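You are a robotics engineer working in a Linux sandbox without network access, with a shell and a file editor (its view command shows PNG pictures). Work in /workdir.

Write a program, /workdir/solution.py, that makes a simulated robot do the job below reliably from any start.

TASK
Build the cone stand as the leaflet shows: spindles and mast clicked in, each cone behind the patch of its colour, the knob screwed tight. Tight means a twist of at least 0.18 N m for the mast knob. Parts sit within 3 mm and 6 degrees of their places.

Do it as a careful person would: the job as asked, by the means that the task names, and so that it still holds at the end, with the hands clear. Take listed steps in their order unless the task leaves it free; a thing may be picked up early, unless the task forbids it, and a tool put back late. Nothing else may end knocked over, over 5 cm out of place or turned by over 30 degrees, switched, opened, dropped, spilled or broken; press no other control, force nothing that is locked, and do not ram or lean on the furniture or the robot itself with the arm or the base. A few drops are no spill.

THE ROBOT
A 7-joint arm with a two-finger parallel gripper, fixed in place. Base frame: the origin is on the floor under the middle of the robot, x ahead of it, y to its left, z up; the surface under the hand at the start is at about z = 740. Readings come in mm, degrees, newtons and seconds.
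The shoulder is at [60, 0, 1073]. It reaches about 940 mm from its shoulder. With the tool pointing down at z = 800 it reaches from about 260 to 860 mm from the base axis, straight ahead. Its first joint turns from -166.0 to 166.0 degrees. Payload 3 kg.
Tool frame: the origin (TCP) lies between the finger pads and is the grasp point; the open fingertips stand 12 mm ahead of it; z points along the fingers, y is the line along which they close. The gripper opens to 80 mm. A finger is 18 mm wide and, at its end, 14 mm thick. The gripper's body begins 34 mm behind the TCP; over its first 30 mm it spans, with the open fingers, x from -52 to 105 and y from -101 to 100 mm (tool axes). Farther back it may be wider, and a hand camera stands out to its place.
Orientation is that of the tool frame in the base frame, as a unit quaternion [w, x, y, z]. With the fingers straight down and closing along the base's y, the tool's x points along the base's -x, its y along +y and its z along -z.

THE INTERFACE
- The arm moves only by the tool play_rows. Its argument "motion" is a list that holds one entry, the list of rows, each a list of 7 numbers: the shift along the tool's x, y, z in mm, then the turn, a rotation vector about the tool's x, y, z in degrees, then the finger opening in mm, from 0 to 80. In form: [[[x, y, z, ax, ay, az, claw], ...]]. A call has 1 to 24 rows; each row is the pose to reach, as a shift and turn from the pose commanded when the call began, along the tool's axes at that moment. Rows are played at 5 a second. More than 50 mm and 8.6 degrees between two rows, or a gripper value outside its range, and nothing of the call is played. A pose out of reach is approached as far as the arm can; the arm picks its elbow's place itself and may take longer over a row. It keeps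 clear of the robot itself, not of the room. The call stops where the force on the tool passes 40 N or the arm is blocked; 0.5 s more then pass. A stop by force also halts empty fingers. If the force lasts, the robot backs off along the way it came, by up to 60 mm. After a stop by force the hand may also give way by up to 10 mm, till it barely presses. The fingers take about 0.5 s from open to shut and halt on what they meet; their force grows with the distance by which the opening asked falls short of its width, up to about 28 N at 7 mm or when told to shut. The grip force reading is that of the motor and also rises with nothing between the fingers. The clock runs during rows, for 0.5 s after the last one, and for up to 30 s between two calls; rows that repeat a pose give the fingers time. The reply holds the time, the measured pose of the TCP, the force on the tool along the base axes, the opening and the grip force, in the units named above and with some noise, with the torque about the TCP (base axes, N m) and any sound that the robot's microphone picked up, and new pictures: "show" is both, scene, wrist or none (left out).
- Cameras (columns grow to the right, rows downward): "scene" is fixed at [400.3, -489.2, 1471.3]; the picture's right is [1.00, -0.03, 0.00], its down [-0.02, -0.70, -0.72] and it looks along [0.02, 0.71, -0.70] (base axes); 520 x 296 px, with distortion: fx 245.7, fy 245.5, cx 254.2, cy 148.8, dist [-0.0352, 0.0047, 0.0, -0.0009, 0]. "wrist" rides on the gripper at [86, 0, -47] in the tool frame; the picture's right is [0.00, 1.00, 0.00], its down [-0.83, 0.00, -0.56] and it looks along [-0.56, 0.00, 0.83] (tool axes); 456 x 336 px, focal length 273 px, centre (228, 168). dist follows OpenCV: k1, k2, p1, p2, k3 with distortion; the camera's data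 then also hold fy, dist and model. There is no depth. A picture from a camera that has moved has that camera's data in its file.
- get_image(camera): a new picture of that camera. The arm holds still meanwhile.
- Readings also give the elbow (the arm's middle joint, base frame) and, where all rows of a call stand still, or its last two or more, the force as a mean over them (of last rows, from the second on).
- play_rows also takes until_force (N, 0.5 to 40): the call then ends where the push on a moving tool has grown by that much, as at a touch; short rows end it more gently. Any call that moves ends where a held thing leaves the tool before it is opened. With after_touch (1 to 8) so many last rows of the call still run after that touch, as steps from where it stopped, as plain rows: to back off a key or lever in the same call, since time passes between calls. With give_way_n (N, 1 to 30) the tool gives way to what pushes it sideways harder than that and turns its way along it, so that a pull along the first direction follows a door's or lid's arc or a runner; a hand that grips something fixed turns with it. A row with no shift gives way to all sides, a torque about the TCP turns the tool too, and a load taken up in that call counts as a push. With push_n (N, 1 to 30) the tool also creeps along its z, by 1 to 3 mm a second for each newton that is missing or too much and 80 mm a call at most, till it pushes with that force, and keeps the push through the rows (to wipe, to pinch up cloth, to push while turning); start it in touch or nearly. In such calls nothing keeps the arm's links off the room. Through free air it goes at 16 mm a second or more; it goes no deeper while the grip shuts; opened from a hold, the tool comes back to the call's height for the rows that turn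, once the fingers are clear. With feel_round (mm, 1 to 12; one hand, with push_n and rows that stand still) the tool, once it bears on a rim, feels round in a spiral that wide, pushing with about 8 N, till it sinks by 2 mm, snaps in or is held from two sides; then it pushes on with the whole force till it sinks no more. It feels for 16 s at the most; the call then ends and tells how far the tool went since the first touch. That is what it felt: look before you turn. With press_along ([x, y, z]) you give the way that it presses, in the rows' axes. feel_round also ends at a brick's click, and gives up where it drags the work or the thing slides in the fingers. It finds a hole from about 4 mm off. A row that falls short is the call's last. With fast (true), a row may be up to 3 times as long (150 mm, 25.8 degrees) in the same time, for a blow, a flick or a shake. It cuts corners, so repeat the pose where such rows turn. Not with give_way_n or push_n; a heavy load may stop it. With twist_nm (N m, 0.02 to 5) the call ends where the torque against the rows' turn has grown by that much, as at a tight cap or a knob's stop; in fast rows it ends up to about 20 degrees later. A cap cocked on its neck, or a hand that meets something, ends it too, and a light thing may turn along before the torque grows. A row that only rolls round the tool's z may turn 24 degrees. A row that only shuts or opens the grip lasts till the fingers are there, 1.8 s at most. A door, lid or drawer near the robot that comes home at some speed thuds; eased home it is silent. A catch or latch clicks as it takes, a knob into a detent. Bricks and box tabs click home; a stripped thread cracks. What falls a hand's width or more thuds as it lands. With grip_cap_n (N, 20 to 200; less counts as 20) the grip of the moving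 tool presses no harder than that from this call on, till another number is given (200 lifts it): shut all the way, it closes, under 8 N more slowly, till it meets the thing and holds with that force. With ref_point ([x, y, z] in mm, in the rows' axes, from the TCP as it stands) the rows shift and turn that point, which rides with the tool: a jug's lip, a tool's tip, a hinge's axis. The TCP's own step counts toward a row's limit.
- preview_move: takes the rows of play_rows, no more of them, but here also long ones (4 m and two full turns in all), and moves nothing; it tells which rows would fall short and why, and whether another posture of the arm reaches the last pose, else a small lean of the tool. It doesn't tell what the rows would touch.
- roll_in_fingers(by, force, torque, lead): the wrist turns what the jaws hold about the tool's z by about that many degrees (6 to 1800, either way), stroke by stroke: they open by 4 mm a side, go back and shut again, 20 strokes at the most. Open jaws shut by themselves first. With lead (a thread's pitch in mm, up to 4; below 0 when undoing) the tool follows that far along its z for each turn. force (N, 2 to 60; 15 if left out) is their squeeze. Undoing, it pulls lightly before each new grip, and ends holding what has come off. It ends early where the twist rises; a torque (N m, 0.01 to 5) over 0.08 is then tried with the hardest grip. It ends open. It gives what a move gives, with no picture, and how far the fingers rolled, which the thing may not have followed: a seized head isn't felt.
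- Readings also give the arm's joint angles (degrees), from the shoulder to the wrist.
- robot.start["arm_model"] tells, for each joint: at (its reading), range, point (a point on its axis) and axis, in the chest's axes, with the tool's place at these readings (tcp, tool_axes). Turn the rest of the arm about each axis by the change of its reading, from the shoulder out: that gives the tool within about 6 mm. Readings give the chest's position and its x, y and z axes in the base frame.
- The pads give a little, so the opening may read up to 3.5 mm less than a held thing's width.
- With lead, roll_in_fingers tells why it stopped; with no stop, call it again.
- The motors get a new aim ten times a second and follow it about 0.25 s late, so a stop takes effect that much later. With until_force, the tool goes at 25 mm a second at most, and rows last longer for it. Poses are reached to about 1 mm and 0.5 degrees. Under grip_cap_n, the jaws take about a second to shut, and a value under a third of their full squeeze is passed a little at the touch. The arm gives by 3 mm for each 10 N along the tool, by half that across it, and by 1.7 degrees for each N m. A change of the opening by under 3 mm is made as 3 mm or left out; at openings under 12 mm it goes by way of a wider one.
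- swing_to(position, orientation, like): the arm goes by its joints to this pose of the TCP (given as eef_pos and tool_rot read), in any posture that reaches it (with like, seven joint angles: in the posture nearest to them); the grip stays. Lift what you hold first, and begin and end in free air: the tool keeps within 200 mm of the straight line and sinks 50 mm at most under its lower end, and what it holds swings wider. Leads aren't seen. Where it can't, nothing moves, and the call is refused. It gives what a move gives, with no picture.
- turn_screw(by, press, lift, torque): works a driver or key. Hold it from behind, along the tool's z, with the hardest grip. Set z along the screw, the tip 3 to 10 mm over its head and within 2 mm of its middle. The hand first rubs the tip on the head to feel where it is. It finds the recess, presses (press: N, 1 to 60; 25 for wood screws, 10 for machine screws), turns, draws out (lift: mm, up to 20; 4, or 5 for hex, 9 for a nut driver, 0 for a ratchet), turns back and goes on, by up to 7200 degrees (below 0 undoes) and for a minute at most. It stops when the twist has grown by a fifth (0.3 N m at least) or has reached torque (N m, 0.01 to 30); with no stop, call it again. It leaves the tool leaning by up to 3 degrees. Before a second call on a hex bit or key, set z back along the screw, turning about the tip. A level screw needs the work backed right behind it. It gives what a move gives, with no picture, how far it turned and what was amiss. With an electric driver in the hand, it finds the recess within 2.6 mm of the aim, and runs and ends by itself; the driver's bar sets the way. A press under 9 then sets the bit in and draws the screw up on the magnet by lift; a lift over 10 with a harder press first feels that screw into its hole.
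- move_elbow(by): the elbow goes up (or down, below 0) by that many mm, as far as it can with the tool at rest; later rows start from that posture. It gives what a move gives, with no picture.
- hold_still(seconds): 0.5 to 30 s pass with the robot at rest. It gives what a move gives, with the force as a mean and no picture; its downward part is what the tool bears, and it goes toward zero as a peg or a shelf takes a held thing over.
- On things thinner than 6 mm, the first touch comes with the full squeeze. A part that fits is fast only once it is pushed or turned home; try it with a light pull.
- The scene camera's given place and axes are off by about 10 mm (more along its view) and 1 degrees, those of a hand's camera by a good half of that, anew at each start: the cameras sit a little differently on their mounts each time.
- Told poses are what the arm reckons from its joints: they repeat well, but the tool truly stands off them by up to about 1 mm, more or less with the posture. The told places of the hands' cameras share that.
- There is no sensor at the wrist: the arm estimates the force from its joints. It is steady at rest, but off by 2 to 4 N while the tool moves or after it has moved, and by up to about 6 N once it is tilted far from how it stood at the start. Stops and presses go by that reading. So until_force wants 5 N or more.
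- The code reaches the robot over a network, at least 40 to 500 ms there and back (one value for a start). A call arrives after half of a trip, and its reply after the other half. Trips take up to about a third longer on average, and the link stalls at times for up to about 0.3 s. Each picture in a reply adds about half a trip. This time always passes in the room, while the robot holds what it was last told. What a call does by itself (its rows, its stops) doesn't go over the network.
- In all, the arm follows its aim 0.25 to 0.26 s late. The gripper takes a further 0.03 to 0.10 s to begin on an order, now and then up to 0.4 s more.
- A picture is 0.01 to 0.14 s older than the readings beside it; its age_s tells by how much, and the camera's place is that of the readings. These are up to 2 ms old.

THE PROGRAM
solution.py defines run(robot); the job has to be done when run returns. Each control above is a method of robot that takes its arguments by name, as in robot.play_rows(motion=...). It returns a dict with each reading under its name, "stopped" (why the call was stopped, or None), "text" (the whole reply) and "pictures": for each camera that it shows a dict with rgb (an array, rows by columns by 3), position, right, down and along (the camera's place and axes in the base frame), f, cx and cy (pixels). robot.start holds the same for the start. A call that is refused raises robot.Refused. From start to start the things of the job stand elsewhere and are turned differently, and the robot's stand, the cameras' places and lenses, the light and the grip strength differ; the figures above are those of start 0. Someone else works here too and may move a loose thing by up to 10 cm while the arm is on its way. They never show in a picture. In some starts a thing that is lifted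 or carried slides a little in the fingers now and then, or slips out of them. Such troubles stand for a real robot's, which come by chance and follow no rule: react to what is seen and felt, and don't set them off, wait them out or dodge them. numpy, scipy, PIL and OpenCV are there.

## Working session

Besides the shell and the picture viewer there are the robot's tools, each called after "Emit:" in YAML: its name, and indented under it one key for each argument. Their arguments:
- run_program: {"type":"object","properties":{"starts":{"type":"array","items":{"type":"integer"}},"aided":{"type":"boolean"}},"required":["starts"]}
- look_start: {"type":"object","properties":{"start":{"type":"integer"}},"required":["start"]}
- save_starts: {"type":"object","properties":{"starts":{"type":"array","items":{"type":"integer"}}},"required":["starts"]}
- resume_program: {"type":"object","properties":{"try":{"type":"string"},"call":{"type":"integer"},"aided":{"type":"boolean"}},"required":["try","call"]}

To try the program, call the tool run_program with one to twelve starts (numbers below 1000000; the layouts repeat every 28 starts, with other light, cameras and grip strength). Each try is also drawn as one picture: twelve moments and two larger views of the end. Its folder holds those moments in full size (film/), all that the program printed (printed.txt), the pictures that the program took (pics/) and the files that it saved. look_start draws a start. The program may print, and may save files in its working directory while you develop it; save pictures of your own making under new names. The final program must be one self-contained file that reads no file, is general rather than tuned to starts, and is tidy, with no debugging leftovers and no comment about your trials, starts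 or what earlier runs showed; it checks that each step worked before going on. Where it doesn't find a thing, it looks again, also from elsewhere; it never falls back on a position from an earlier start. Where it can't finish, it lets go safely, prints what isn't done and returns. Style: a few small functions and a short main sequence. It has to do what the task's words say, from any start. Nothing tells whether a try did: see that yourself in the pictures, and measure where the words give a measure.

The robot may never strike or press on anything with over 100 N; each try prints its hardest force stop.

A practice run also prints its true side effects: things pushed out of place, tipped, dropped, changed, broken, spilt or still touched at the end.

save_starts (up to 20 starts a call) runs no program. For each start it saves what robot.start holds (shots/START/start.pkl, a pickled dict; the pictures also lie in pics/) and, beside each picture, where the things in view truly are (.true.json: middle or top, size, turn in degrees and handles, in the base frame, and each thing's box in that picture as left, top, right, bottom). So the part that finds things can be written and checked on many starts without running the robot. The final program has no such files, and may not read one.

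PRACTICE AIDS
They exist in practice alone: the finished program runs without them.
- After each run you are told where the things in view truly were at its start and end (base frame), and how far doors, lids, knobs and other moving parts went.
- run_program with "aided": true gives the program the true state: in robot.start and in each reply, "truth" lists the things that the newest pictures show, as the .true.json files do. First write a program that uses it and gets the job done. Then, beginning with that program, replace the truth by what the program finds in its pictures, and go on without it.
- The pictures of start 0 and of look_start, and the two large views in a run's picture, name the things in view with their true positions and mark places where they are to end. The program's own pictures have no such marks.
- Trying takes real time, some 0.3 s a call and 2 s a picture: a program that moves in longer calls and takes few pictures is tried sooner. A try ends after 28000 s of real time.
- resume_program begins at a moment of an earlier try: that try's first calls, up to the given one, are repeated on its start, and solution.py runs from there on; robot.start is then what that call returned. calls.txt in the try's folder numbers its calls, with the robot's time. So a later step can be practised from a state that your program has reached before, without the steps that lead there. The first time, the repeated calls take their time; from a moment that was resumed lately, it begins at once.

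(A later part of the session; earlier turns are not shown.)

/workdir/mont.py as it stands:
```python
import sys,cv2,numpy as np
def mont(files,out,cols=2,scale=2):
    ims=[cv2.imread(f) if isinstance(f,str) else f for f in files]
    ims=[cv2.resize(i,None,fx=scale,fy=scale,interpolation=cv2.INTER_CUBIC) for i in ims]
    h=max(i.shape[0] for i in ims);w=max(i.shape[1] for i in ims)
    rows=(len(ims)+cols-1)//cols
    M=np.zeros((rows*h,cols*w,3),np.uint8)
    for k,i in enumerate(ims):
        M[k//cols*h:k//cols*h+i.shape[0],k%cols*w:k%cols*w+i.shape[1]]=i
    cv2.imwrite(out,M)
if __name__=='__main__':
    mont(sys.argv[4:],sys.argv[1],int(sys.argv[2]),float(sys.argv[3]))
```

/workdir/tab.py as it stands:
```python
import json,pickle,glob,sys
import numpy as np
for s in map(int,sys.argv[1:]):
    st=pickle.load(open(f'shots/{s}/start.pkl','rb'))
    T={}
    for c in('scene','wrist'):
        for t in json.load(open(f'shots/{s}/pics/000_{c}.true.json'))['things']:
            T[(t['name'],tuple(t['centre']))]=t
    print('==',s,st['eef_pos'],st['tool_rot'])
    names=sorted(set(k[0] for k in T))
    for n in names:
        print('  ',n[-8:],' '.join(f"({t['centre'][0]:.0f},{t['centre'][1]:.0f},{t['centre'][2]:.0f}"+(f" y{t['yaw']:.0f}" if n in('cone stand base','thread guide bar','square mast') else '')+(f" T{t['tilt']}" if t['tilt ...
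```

View /workdir/start0/pics/000_scene.png

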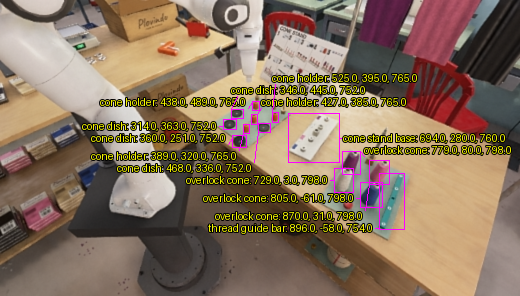

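```bash
cd /workdir && python tab.py 0 1 2 3 4 7 8 14 16 22 && cat m4.py m5.py && cat runs/008_start1/solution.py | tail -50
```

```text
== 0 [404.8, 267.5, 1069.2] [0.0, 0.0, 1.0, 0.0]
   one dish (314,363,752) (360,251,752 T16) (346,445,752) (468,336,752)
   e holder (427,385,765) (438,489,765) (389,320,765) (525,395,765)
   and base (694,280,760 y-127)
   ock cone (779,80,798) (729,3,798) (870,31,798) (805,-61,798)
   spindle (489,520,788) (530,481,788)
   uide bar (896,-58,754 y53)
== 1 [434.0, 216.9, 1027.7] [0.0, 0.0, 1.0, 0.0]
   one dish (211,527,750 T13) (255,357,752 T16) (299,504,752) (382,350,750 T13)
   e holder (412,550,765) (360,535,765) (242,463,765) (467,488,765)
   and base (607,258,760 y-118)
   ast knob (659,-5,758)
   ock cone (743,153,798) (675,80,798) (809,92,798) (756,30,798)
   are mast (826,176,840 y-43)
   uide bar (827,0,754 y47)
== 2 [408.6, 210.8, 1077.1] [0.0, 0.0, 1.0, 0.0]
   one dish (264,413,752) (335,310,752) (352,435,752) (432,343,752)
   e holder (381,521,765) (421,482,765) (525,183,757) (501,404,765)
   and base (740,224,760 y49)
   ock cone (809,103,798) (741,30,798) (875,41,798) (806,-32,798)
   spindle (507,489,788) (547,450,788)
   uide bar (838,-92,754 y51)
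== 3 [389.7, 21.1, 1051.5] [0.001, 0.0, 1.0, 0.001]
   one dish (340,461,752) (462,374,752) (378,528,752) (479,476,752)
   e holder (534,447,765) (424,626,765) (459,591,765) (562,498,765)
   and base (682,329,760 y67)
   ock cone (844,210,798) (769,109,798) (904,117,798) (834,46,798)
   spindle (473,671,788) (516,635,788)
   uide bar (919,26,754 y46)
== 4 [420.9, 78.1, 1074.3] [0.0, -0.002, 1.0, 0.0]
   one dish (339,448,752) (460,313,752) (446,513,752) (469,603,752)
   e holder (379,533,765 T2) (550,350,752 T95) (567,419,765) (547,535,765)
   and base (661,321,760 y57)
   ast knob (772,12,758)
   ock cone (843,176,798) (782,97,798) (914,120,798) (852,41,798)
   are mast (924,205,840 y-38)
   uide bar (939,30,754 y52)
== 7 [518.4, -41.0, 1086.5] [0.0, 0.0, 1.0, 0.0]
   one dish (305,540,752 T17) (407,414,752) (397,581,752) (511,449,752)
   e holder (495,348,757) (475,586,765) (426,641,765) (561,525,765)
   and base (775,323,760 y34)
   ock cone (845,196,798) (788,124,798) (923,131,798) (852,60,798)
   spindle (481,671,788) (521,632,788)
   uide bar (937,39,754 y45)
== 8 [-156.9, 519.3, 995.7] [-0.001, 0.001, 1.0, 0.0]
   one dish (-69,437,752 T2) (25,432,752 T16) (-97,579,752) (150,511,744)
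   e holder (-103,677,765) (-9,594,765) (1,544,765) (60,582,765)
   and base (369,584,760 y91)
   ock cone (515,644,798) (521,544,798) (605,648,798) (610,549,798)
   spindle (-90,715,788) (-34,715,788)
   uide bar (683,597,754 y93)
== 14 [384.0, 408.0, 1005.8] [0.001, 0.0, 1.0, 0.0]
   one dish (318,392,752) (379,338,752) (456,538,752) (469,405,752)
   e holder (341,493,765 T2) (515,368,765) (535,421,765) (623,420,752 T95)
   and base (739,266,760 y30)
   ock cone (861,124,798) (815,63,798) (923,58,798) (867,-2,798)
   spindle (482,600,788) (521,561,788)
   uide bar (935,-34,754 y43)
== 16 [160.2, 484.3, 1039.1] [0.0, 0.0, 1.0, 0.0]
   one dish (172,377,752 T2) (305,312,752) (264,469,752) (330,417,752)
   e holder (392,482,765) (334,515,765) (444,385,752 T95) (388,321,752 T95)
   and base (515,266,760 y62)
   ock cone (718,124,798) (647,53,798) (781,60,798) (711,-10,798)
   spindle (340,600,788) (380,561,788)
   uide bar (841,33,754 y-133)
== 22 [176.7, 382.0, 1051.9] [-0.001, 0.0, 1.0, -0.001]
   one dish (297,496,752) (388,436,752) (453,492,752) (501,345,744)
   e holder (373,593,765) (409,539,765) (507,559,765) (429,611,765)
   and base (762,292,760 y45)
   ock cone (832,206,798) (779,136,798) (914,134,798) (838,68,798)
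   spindle (485,686,788) (521,643,788)
   uide bar (921,41,754 y41)
from meas import *
from mont import mont
from lib1 import rot_of,Rz
V.cal=np.load('cal1.npy')
O=[]
for run,n in (('008','mheld'),('010','m0'),('010','m1'),('010','m2')):
    l=[l for l in pickle.load(open(f'runs/{run}_start1/log.pkl','rb')) if l[0]==n][0]
    v=V(l[1]['pictures']['wrist']); p=np.array(l[2]['eef_pos']); yaw=47.3 if n=='mheld' else 62.6
    if n=='m2': p=np.array([607.56,258.35,755.5+.8+155.5])
    P=np.vstack([rect([0,0,z-155.5],w,w,6)[0] for z,w in((0,12),(165,12),(176.6,8))])@Rz(yaw).T+p
    O.append(draw(v,P,3)[:,480:900])
mont(O,'v/a.png',4,1)
from meas import *
from lib1 import *
import glob,json
S=np.array([60,0,1073.])
def reach(p,R):
    z=R[:,2]; q=p-207*z-S; a=q@z; return np.hypot(a,np.linalg.norm(q-a*z)-88)
def best(p,yaws): 
    return [int(min(reach(np.array(p,float),pose(y,t)) for y in yaws)) for t in (0,15,30,45)]
print('mast',best([924,205,903],[52]),best([935,140,903],[45,-45]))
for d in (0,30,60,100): print('bar',d,best([939-d*.616,30-d*.788,762],[52]))
print('cone',best([923,131,828],range(0,30,5)),'hole',best([873,389,822],range(0,50,5)),best([845,375,815],range(0,50,5)))
print('knob at base',best([775,323,951],[24]), 'boss',best([775,323,772],[34]))
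M=[]
for run in('006','007','008'):
    for l in pickle.load(open(f'runs/{run}_start1/log.pkl','rb')):
        c=l[1]['pictures']['wrist'];R=rot_of(l[2]['tool_rot']); M.append(np.r_[R.T@(c['position']-l[2]['eef_pos']),R.T@c['along']*1000])
print(np.mean(M,0),np.std(M,0))
C={}
for f in sorted(glob.glob('shots/*/start.pkl')):
    st=pickle.load(open(f,'rb'));v=V(st['pictures']['wrist']);T=json.load(open(f.replace('start.pkl','pics/000_wrist.true.json')))['things']
    D={}
    def add(k,P):
        u=v.proj(np.array(P,float)).round().astype(int)
        if 3<u[0]<452 and 3<u[1]<235: D.setdefault(k,[]).append(np.median(v.img[u[1]-1:u[1]+2,u[0]-1:u[0]+2].reshape(-1,3),0))
    for t in T:
        c=np.array(t['centre']);R=Rz(t['yaw'])
        if 'base' in t['name']:
            for x in(-83,83): add('base',c+R@[x,-25,-6]); add('base',c+R@[x,30,-6]); add('wood',c+R@[x,-70,-20]); add('wood',c+R@[x,70,-20])
        if 'holder' in t['name']: add('holder',c); add('mat',c+[-15,30,-17])
        if 'dish' in t['name']: add('dish',c+[0,14,0])
        if 'bar' in t['name']: add('bar',c+R@[-83,0,6]); add('bar',c+R@[83,0,6]); add('mat',c+R@[-100,40,-6]);add('mat',c+R@[-110,120,-6])
    o=f.split('/')[1]+':'
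    for k in('base','wood','mat','holder','dish'):
        if k in D: m=np.median(D[k],0); o+=f' {k} {m.astype(int)}'
    print(o)
        r=s.r.get_image(camera=cam); s.log.append((name,r,s.last)); pickle.dump(s.log,open('log.pkl','wb')); return r
    def truth(s,name,near):
        T=[t for t in s.log[-1][1].get('truth',[]) if name in t['name']]
        if T:
            t=min(T,key=lambda t:np.linalg.norm(np.array(t['centre'][:2])-near[:2])); print('   truth',t['name'],t['centre'],t['yaw'],t['tilt'])
    def look(s,target,dist,yaw,tilt,name):
        R=pose(yaw,tilt); along=R@np.array([-0.5621,0,0.827])
        s.go(np.array(target)-along*dist-R@CAM,R); return s.pic(name)
KEYS={'stopped','text','t','eef_pos','tool_rot','wrist_force','ft_torque','finger_gap','grip_force','joint angles','elbow','chest position','chest axes','pictures','truth',"joints allow a turn about the tool's z of",'arm_model'}
def run(robot):
    a=Arm(robot)
    B=np.array([607.56,258.35,0]); ax=Rz(-117.39)@[1,0,0]
    H=[B+ax*x for x in (118,48,-48,-118)]
    r=robot.preview_move(motion=[[[0,0,-50,0,0,0,50],[-600,0,0,0,0,0,50]]]); print(r)
    r=robot.preview_move(motion=[[[0,0,-50,0,0,0,50],[0,0,-50,0,0,200,50]]]); print(r)
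    a.go([650,200,1020],pose(40),g=60)
    for k,(c,h,yaw,yaw2,tilt) in enumerate([([675,80.6],H[2],0,62.6,0),([743,153.6],H[3],0,62.6,0),([755.8,30.4],H[0],170,190,-30),([809,92.6],H[1],170,200,-30)]):
        if k==2: a.go([650,100,1030],pose(100))
        R=pose(yaw,tilt); s=np.r_[c,0]
        a.go(s+Z*990,R,g=60); a.go(s+Z*860,R); a.fine(s+Z*828,R); a.grip(0); a.say('grip')
        a.shift(Z*30); a.pic(f'cheld{k}'); a.truth('overlock',a.p); a.go([*a.p[:2],990])
        R=pose(yaw2,tilt)
        a.go(h+Z*990,R); a.fine(h+Z*(834+80+5),R); a.say('over'); a.pic(f'cover{k}'); a.truth('overlock',a.p)
        a.go(h+Z*845,step=4,until_force=6); a.say('touch')
        a.pic(f'cin{k}'); a.truth('overlock',a.p)
        a.grip(60); a.say('open'); a.shift(Z*70); a.pic(f'cdone{k}'); a.truth('overlock',a.p); a.go([*a.p[:2],1000])
    a.go([700,170,1030],pose(120))
    m=np.array([825.9,176.8,0]); R=pose(47.3,20)
    a.go(m+Z*980,R,g=40); a.fine(m+Z*903,R); a.grip(0); a.say('grip'); a.shift(Z*50); a.say('lift'); a.pic('mheld'); a.truth('mast',a.p)
    a.go([*(m[:2]*.9),1050]); R=pose(62.61,20); a.go(B+Z*1050,R); a.fine(B+Z*(780+155+5),R); a.say('over'); a.pic('mover'); a.truth('mast',a.p)
    a.go(B+Z*890,step=3,until_force=6); a.say('touch')
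    if a.p[2]>930:
        a.play([[0,0,0,0,0,0,0]]*3,push_n=8,feel_round=3,press_along=[float(x) for x in a.R.T@-Z]); a.say('feel')
    for F in (12,20,30):
        a.play([[0,0,0,0,0,0,0]]*8,push_n=F,press_along=[float(x) for x in a.R.T@-Z]); a.say(f'push{F}')
        if a.last.get('heard'): break
    a.pic('min'); a.truth('mast',a.p)
    a.grip(40); a.say('open'); a.shift(Z*60); a.pic('mdone'); a.truth('mast',a.p)
    a.go([*a.p[:2],1030]); a.go([720,0,1030],pose(47.3))
    b=np.array([827.3,1.2,0]); R=pose(47.31)
    a.go(b+Z*850,R,g=40); a.fine(b+Z*762,R); a.grip(0); a.say('grip'); a.shift(Z*30); a.pic('bheld'); a.truth('bar',a.p)
    a.go([750,0,1000]); R=pose(62.61); a.go(B+Z*1000,R); a.fine(B+Z*(939+14+5),R); a.say('over'); a.pic('bover'); a.truth('bar',a.p)
    a.go(B+Z*925,step=2,until_force=6); a.say('touch'); a.pic('bin'); a.truth('bar',a.p)
    if a.p[2]>937:
        a.play([[0,0,0,0,0,0,0]]*3,push_n=8,feel_round=3); a.say('feel')
    a.grip(40); a.say('open'); a.shift(Z*60); a.pic('bdone'); a.truth('bar',a.p)
    kn=np.array([658.9,-4,0]); R=pose(30)
    a.go(kn+Z*1000,R,g=50); a.go(kn+Z*800,R);a.fine(kn+Z*767,R); a.grip(0); a.say('grip'); a.shift(Z*30); a.pic('kheld'); a.truth('knob',a.p)
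    a.go(kn+Z*1000); a.go(B+Z*1000); a.fine(B+Z*(939+19+5),R); a.say('over'); a.pic('kover'); a.truth('knob',a.p)
    a.go(B+Z*940,step=1.5,until_force=5); a.say('touch'); a.pic('kin'); a.truth('knob',a.p)
```

```bash
cd /workdir && python -c "
import pickle,cv2
from mont import mont
L=pickle.load(open('runs/004_start0/log.pkl','rb'))
print([ (n) for n,*r in L])
ims=[r[0]['pictures']['wrist']['rgb'][:,:,::-1] for n,*r in L if 'wrist' in r[0]['pictures']]
mont(ims[:12],'v/a.png',4,1)
"
```

```text
['leaf', 'leaf1', 'leaf2', 'leaf4', 'leaf3', 'base', 'base2', 'spin', 'dish', 'cones', 'mast']
```

View /workdir/v/a.png

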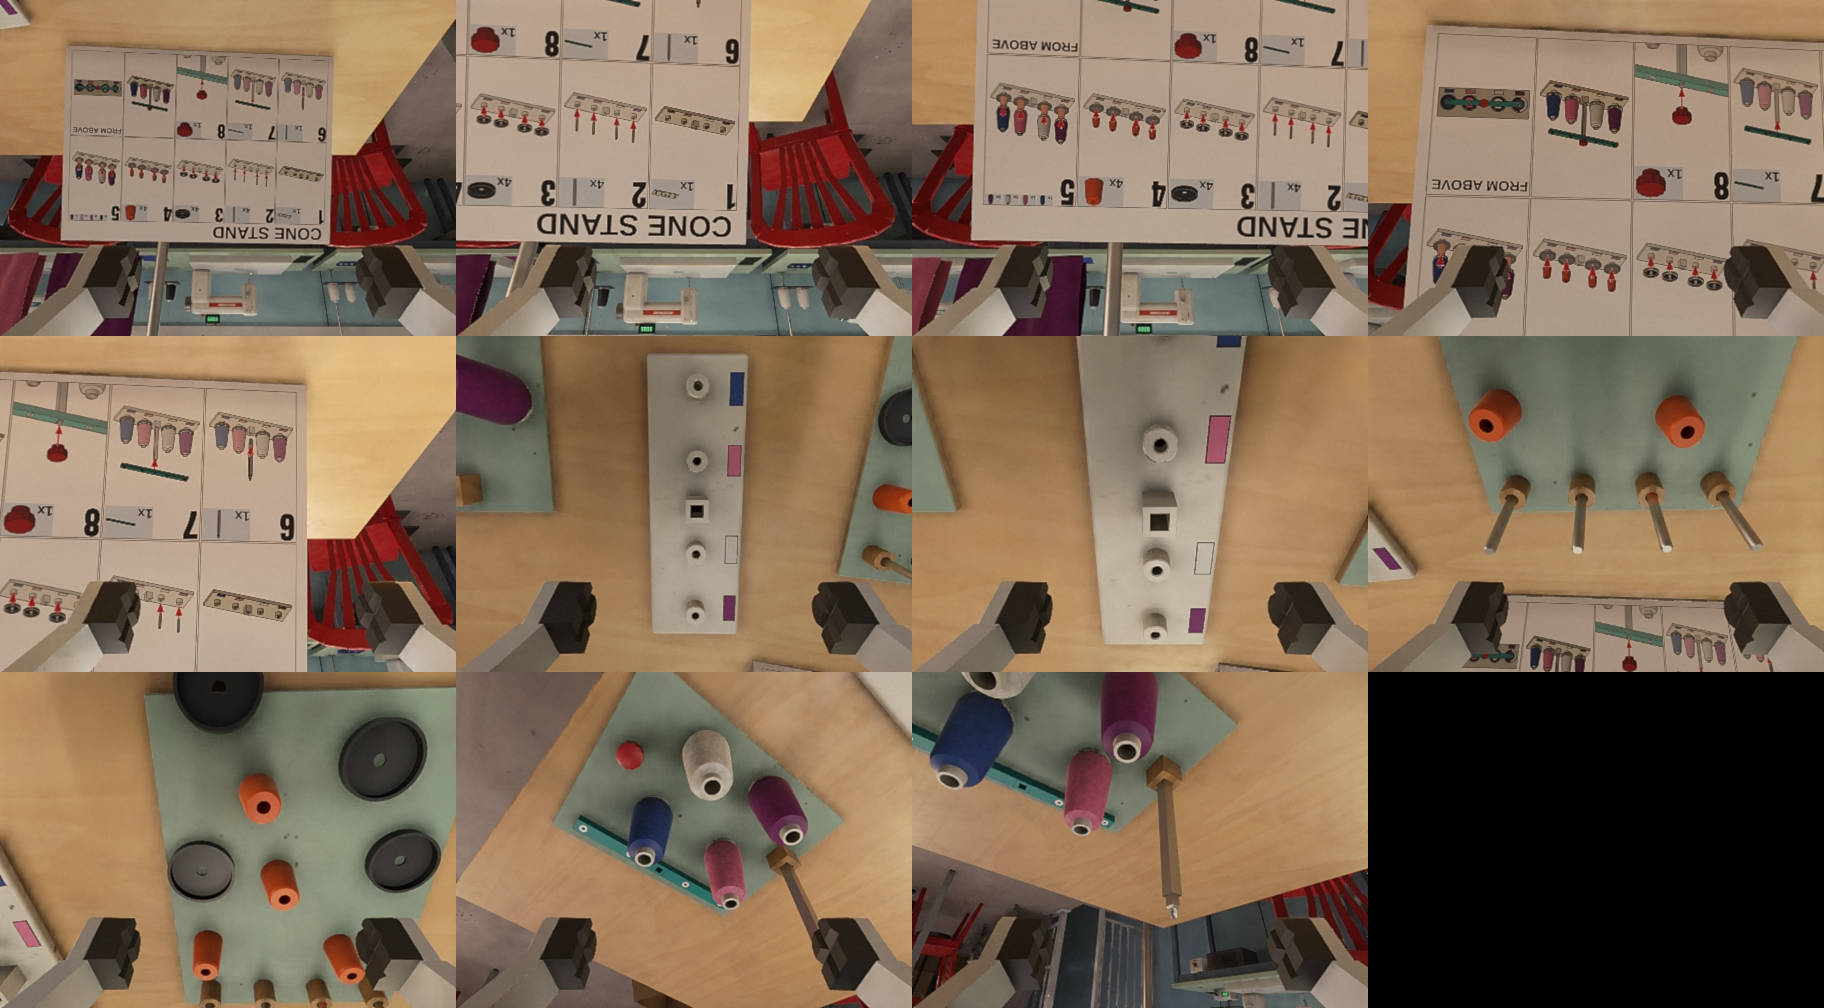

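```bash
cd /workdir && cat > m6.py <<'EOF'
import json,pickle,numpy as np
np.set_printoptions(precision=0,suppress=True,linewidth=200)
for s in range(28):
    st=pickle.load(open(f'shots/{s}/start.pkl','rb'))
    c=st['pictures']['scene'];p=np.array(c['position']);a=np.array(c['along']);h=p+a*(740-p[2])/a[2]
    T=[t for k in('scene','wrist') for t in json.load(open(f'shots/{s}/pics/000_{k}.true.json'))['things']]
    P=np.array([t['centre'] for t in T]);az=np.degrees(np.arctan2(P[:,1],P[:,0]-60));r=np.hypot(P[:,0]-60,P[:,1])
    a0=np.degrees(np.arctan2(h[1],h[0]-60));e=st['eef_pos']
    print(s,h[:2],round(a0),'rel az',round(az.min()-a0),round(az.max()-a0),'r',round(r.min()),round(r.max()),'hand',round(np.degrees(np.arctan2(e[1],e[0]-60))),round(np.hypot(e[0]-60,e[1])),round(e[2]),sorted(set(t['name'] for t in T)-{'cone dish','cone holder','cone stand base','overlock cone','mast knob','square mast','thread guide bar','spindle','cone spindle'}))
print(st.keys()); print(st['arm_model']); print(st['text'][:1500])
EOF
python m6.py; head -c 1500 runs/008_start1/calls.txt; tail -3 runs/008_start1/calls.txt | cut -c1-200; ls -la --time-style=full-iso runs/008_start1 runs/008_start1/pics | head -30
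```

```text
0 [422. 259.] 36 rel az -40 22 r 391 838 hand 38 436 1069 []
1 [303. 382.] 57 rel az -58 17 r 407 786 hand 30 432 1028 []
2 [ 498. -208.] -25 rel az 19 89 r 414 816 hand 31 407 1077 []
3 [584. 234.] 24 rel az -22 36 r 539 859 hand 4 330 1052 []
4 [-227.  107.] 160 rel az -159 -100 r 508 888 hand 12 369 1074 []
5 [465.  71.] 10 rel az -17 46 r 392 883 hand 17 389 1085 []
6 [567. 453.] 42 rel az -34 32 r 522 822 hand 43 440 1009 []
7 [799. 445.] 31 rel az -28 35 r 540 878 hand -5 460 1086 []
8 [102. 688.] 87 rel az -43 20 r 433 863 hand 113 563 996 []
9 [623. 712.] 52 rel az -56 15 r 388 801 hand 10 462 1020 []
10 [328.  -9.] -2 rel az -4 67 r 390 808 hand -13 462 1042 []
11 [507. 126.] 16 rel az -15 50 r 456 831 hand -8 426 984 []
12 [675. 149.] 14 rel az -22 46 r 382 795 hand -21 404 1018 []
13 [519.  37.] 5 rel az -12 56 r 358 813 hand 8 426 983 []
14 [ 850. -177.] -13 rel az 10 73 r 465 876 hand 52 521 1006 []
15 [1064.  327.] 18 rel az -28 38 r 345 856 hand 18 428 1035 []
16 [580. 236.] 24 rel az -25 49 r 393 782 hand 78 495 1039 []
17 [598. 156.] 16 rel az -18 43 r 462 864 hand 38 437 994 []
18 [579. 125.] 14 rel az -17 49 r 428 812 hand 5 420 1028 []
19 [709. 199.] 17 rel az -25 41 r 361 852 hand -21 421 994 []
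20 [322. 231.] 41 rel az -41 34 r 480 754 hand 64 405 1000 []
21 [185. 116.] 43 rel az -44 19 r 502 876 hand 2 385 1079 []
22 [267. 242.] 49 rel az -47 15 r 546 864 hand 73 399 1052 []
23 [513. 161.] 20 rel az -20 46 r 446 837 hand 78 378 1068 []
24 [ 95. 362.] 84 rel az -81 -17 r 529 855 hand 65 524 1017 []
25 [-52. 438.] 104 rel az -109 -45 r 400 829 hand -2 400 1053 []
26 [393. 262.] 38 rel az -34 23 r 505 864 hand 64 440 1090 []
27 [418. 123.] 19 rel az -26 41 r 439 877 hand 66 422 995 []
dict_keys(['stopped', 'text', 't', 'eef_pos', 'tool_rot', 'wrist_force', 'ft_torque', 'finger_gap', 'grip_force', 'joint angles', 'elbow', 'chest position', 'chest axes', 'pictures', 'arm_model'])
{'at': [66.17, -15.59, 0.23, 147.98, 0.12, 47.61, 66.35], 'range': [[-164.0, 164.0], [-99.0, 99.0], [-164.0, 164.0], [6.0, 174.0], [-164.0, 164.0], [-33.0, 179.0], [-209.0, 119.0]], 'point': [[60.0, 0.0, 0.0], [60.0, 0.0, 0.0], [25.7, -77.7, 304.4], [57.5, -4.9, 326.5], [193.6, 305.9, 128.6], [193.6, 305.9, 128.6], [228.9, 386.5, 21.6]], 'axis': [[0.0, 0.0, 1.0], [-0.9147, 0.4041, 0.0], [-0.1086, -0.2459, 0.9632], [-0.9163, 0.4006, -0.0011], [0.2965, 0.6764, -0.6742], [-0.9157, 0.4018, 0.0005], [-0.0004, 0.0002, -1.0]], 'slides': [False, False, False, False, False, False, False], 'tcp': [228.8, 386.5, -78.4], 'tool_axes': [[-1.0, 0.0008, 0.0004], [0.0008, 1.0, 0.0002], [-0.0004, 0.0002, -1.0]]}
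t: 0.0
eef_pos: [228.9, 386.6, 994.7]
tool_rot: [0.0, 0.0, 1.0, 0.0]
wrist_force: [0.0, 0.0, 0.0]
ft_torque: [0.0, 0.0, 0.0]
finger_gap: 80.0
grip_force: 0.0
joint angles: [66.2, -15.6, 0.2, 148.0, 0.1, 47.6, 66.4]
elbow: [57.0, -5.1, 1400.0]
chest position: [0.1, 0.1, 1073.1]
chest axes: [[1.0, 0.0002, 0.0], [-0.0002, 1.0, 0.0], [0.0, 0.0, 1.0]]
1 2.2 s play_rows
2 2.4 s get_image
3 4.0 s play_rows
4 5.0 s play_rows
5 5.9 s play_rows
6 6.8 s play_rows
7 7.6 s play_rows
8 9.1 s play_rows
9 10.1 s play_rows
10 10.3 s get_image
11 12.8 s play_rows
12 13.8 s play_rows
13 14.0 s get_image
14 16.6 s play_rows
15 18.9 s play_rows
16 21.1 s play_rows
17 23.4 s play_rows
18 25.6 s play_rows
19 25.8 s get_image
20 27.9 s play_rows
21 29.8 s play_rows
22 31.0 s play_rows
23 31.2 s get_image
24 32.1 s play_rows
25 34.8 s play_rows
26 35.8 s play_rows
27 36.7 s play_rows
28 37.5 s play_rows
29 38.4 s play_rows
30 39.9 s play_rows
31 40.9 s play_rows
32 41.1 s get_image
33 43.6 s play_rows
34 44.6 s play_rows
35 45.5 s play_rows
36 45.7 s get_image
37 47.2 s play_rows
38 53.7 s play_rows
39 56.0 s play_rows
40 58.3 s play_rows
41 60.5 s play_rows
42 62.8 s play_rows
43 62.9 s get_image
44 65.0 s play_rows
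45 66.5 s play_rows
46 67.7 s play_rows
47 67.9 s get_image
48 68.8 s play_rows
49 71.5 s play_rows
50 72.5 s play_rows
51 73.4 s play_rows
52 74.2 s play_rows
53 75.1 s play_rows
54 76.6 s play_rows
55 77.6 s play_rows
56 77.8 s get_image
57 80.3 s play_rows
58 81.4 s play_rows
59 82.2 s play_rows
60 83.1 s play_rows
61 84.0 s play_rows
62 84.1 s get_image
63 85.7 s play_rows
64 91.2 s play_rows
65 93.4 s play_rows
66 95.7 s play_rows
67 97.9 s play_rows
68 100.2 s play_rows
69 100.3 s get_image
70 102.3 s play_rows
71 104.6 s play_rows
72 105.6 s play_rows
73 105.8 s get_image
74 106.7 s play_rows
75 109.4 s play_rows
76 110.4 421 577.6 s get_image
422 579.5 s play_rows
423 579.7 s get_image
runs/008_start1:
total 13992
drwxr-xr-x  4 agent agent     4096 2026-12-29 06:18:18.822234919 +0000 .
drwxr-xr-x 10 agent agent     4096 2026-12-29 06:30:03.238264631 +0000 ..
-rw-r--r--  1 agent agent     9129 1970-01-01 00:00:00.000000000 +0000 calls.txt
drwxr-xr-x  2 agent agent     4096 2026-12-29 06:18:18.806234919 +0000 film
-rw-r--r--  1 agent agent  1693470 1970-01-01 00:00:00.000000000 +0000 film.png
-rw-r--r--  1 agent agent 12580192 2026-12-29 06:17:26.222232701 +0000 log.pkl
drwxr-xr-x  2 agent agent     4096 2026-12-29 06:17:26.210051394 +0000 pics
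-rw-r--r--  1 agent agent    11058 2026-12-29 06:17:25.563673531 +0000 printed.txt
-rw-r--r--  1 agent agent     5701 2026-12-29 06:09:37.881306049 +0000 solution.py

runs/008_start1/pics:
total 6188
drwxr-xr-x 2 agent agent   4096 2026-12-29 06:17:26.210051394 +0000 .
drwxr-xr-x 4 agent agent   4096 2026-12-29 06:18:18.822234919 +0000 ..
-rw-r--r-- 1 agent agent    193 1970-01-01 00:00:00.000000000 +0000 322_wrist.json
-rw-r--r-- 1 agent agent 225029 1970-01-01 00:00:00.000000000 +0000 322_wrist.png
-rw-r--r-- 1 agent agent    193 1970-01-01 00:00:00.000000000 +0000 330_wrist.json
-rw-r--r-- 1 agent agent 224815 1970-01-01 00:00:00.000000000 +0000 330_wrist.png
-rw-r--r-- 1 agent agent    195 1970-01-01 00:00:00.000000000 +0000 332_wrist.json
-rw-r--r-- 1 agent agent 219854 1970-01-01 00:00:00.000000000 +0000 332_wrist.png
-rw-r--r-- 1 agent agent    195 1970-01-01 00:00:00.000000000 +0000 335_wrist.json
-rw-r--r-- 1 agent agent 225992 1970-01-01 00:00:00.000000000 +0000 335_wrist.png
-rw-r--r-- 1 agent agent    192 1970-01-01 00:00:00.000000000 +0000 342_wrist.json
-rw-r--r-- 1 agent agent 218056 1970-01-01 00:00:00.000000000 +0000 342_wrist.png
-rw-r--r-- 1 agent agent    195 1970-01-01 00:00:00.000000000 +0000 350_wrist.json
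-rw-r--r-- 1 agent agent 225798 1970-01-01 00:00:00.000000000 +0000 350_wrist.png
-rw-r--r-- 1 agent agent    194 1970-01-01 00:00:00.000000000 +0000 352_wrist.json
-rw-r--r-- 1 agent agent 219531 1970-01-01 00:00:00.000000000 +0000 352_wrist.png
```

```bash
cd /workdir
cat > solution.py <<'EOF'
import pickle
import numpy as np
from scipy.spatial.transform import Rotation
UP=np.array([0,0,1.]); SHOULDER=np.array([60,0,1073.])
def frame(place=(0,0,0),turn=(0,0,0)):
    r=np.eye(4); r[:3,:3]=Rotation.from_rotvec(turn,degrees=True).as_matrix(); r[:3,3]=place; return r
def hand(place,yaw,tilt=0): return frame(place,(0,0,yaw))@frame(turn=(0,180-tilt,0))
def bearing(p): return np.degrees(np.arctan2(p[1],p[0]-60))
def split(T):
    ax=np.cross(-UP,T[:3,2]); n=np.linalg.norm(ax); lean=ax/max(n,1e-9)*np.degrees(np.arctan2(n,-T[2,2]))
    y=frame(turn=-lean)[:3,:3]@T[:3,1]; az=bearing(T[:3,3])
    return np.r_[T[:3,3],az+(np.degrees(np.arctan2(-y[0],y[1]))-az+135)%360-135,lean[:2]]
def join(v): return frame(v[:3],(v[4],v[5],0))@hand((0,0,0),v[3])
class Arm:
    def __init__(s,r): s.r=r; s.take(r.start); s.log=[]
    def take(s,r):
        s.last=r; s.T=np.eye(4); s.T[:3,:3]=Rotation.from_quat(np.roll(r['tool_rot'],-1)).as_matrix(); s.T[:3,3]=r['eef_pos']
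    def go(s,T,g=80):
        a,b=split(s.T),split(T); n=int(max(np.linalg.norm((b-a)[:3])/45,np.linalg.norm((b-a)[3:])/6.5))+1
        P=[join(a+(b-a)*k/n) for k in range(1,n+1)]
        for i in range(0,n,20):
            rows=[np.linalg.inv(s.T)@p for p in P[i:i+20]]
            s.take(s.r.play_rows(motion=[[[*map(float,r[:3,3]),*map(float,Rotation.from_matrix(r[:3,:3]).as_rotvec(degrees=True)),g] for r in rows]]))
        e=np.linalg.norm(s.T[:3,3]-T[:3,3])
        if e>3 or s.last['stopped']: print('short',round(e),s.last['stopped'],s.last['joint angles'])
    def pic(s,n):
        s.log.append((n,s.r.get_image(camera='wrist'),s.last))
def look(spot,h,yaw):
    T=hand((0,0,0),yaw,-34.2); T[:3,3]=spot+UP*h-T[:3,:3]@[86,0,-48]; return T
def run(robot):
    a=Arm(robot); T=a.T.copy(); T[2,3]=1060; a.go(T)
    for k,az in enumerate(range(120,-31,-10)):
        r=(520,750)[k%2]; a.go(look(np.array([60+r*np.cos(np.radians(az)),r*np.sin(np.radians(az)),740]),395,az+90)); a.pic(f's{k}')
    B=[t for l in a.log for t in l[1]['truth'] if 'base' in t['name']][0]; c=np.array(B['centre'],float); az=bearing(c); r=np.hypot(c[0]-60,c[1])
    p=SHOULDER+(c-SHOULDER)*min(1,740/r); p[2]=1025
    for y in (180,90,0,-90): a.go(hand(p,az+y)); a.pic(f'c{y}')
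    a.go(look(np.r_[p[:2],740],380,az-90)); a.pic('ct')
    a.go(hand(p,az)); p[2]=870
    for y in (0,90,180): a.go(hand(p,az+y)); a.pic(f'n{y}')
    a.go(hand(p,az+180,-30)); a.pic('nt')
    p[2]=1000; a.go(hand(p,az+180))
    pickle.dump(a.log,open('log.pkl','wb'))
EOF
```

```text
(no output)
```

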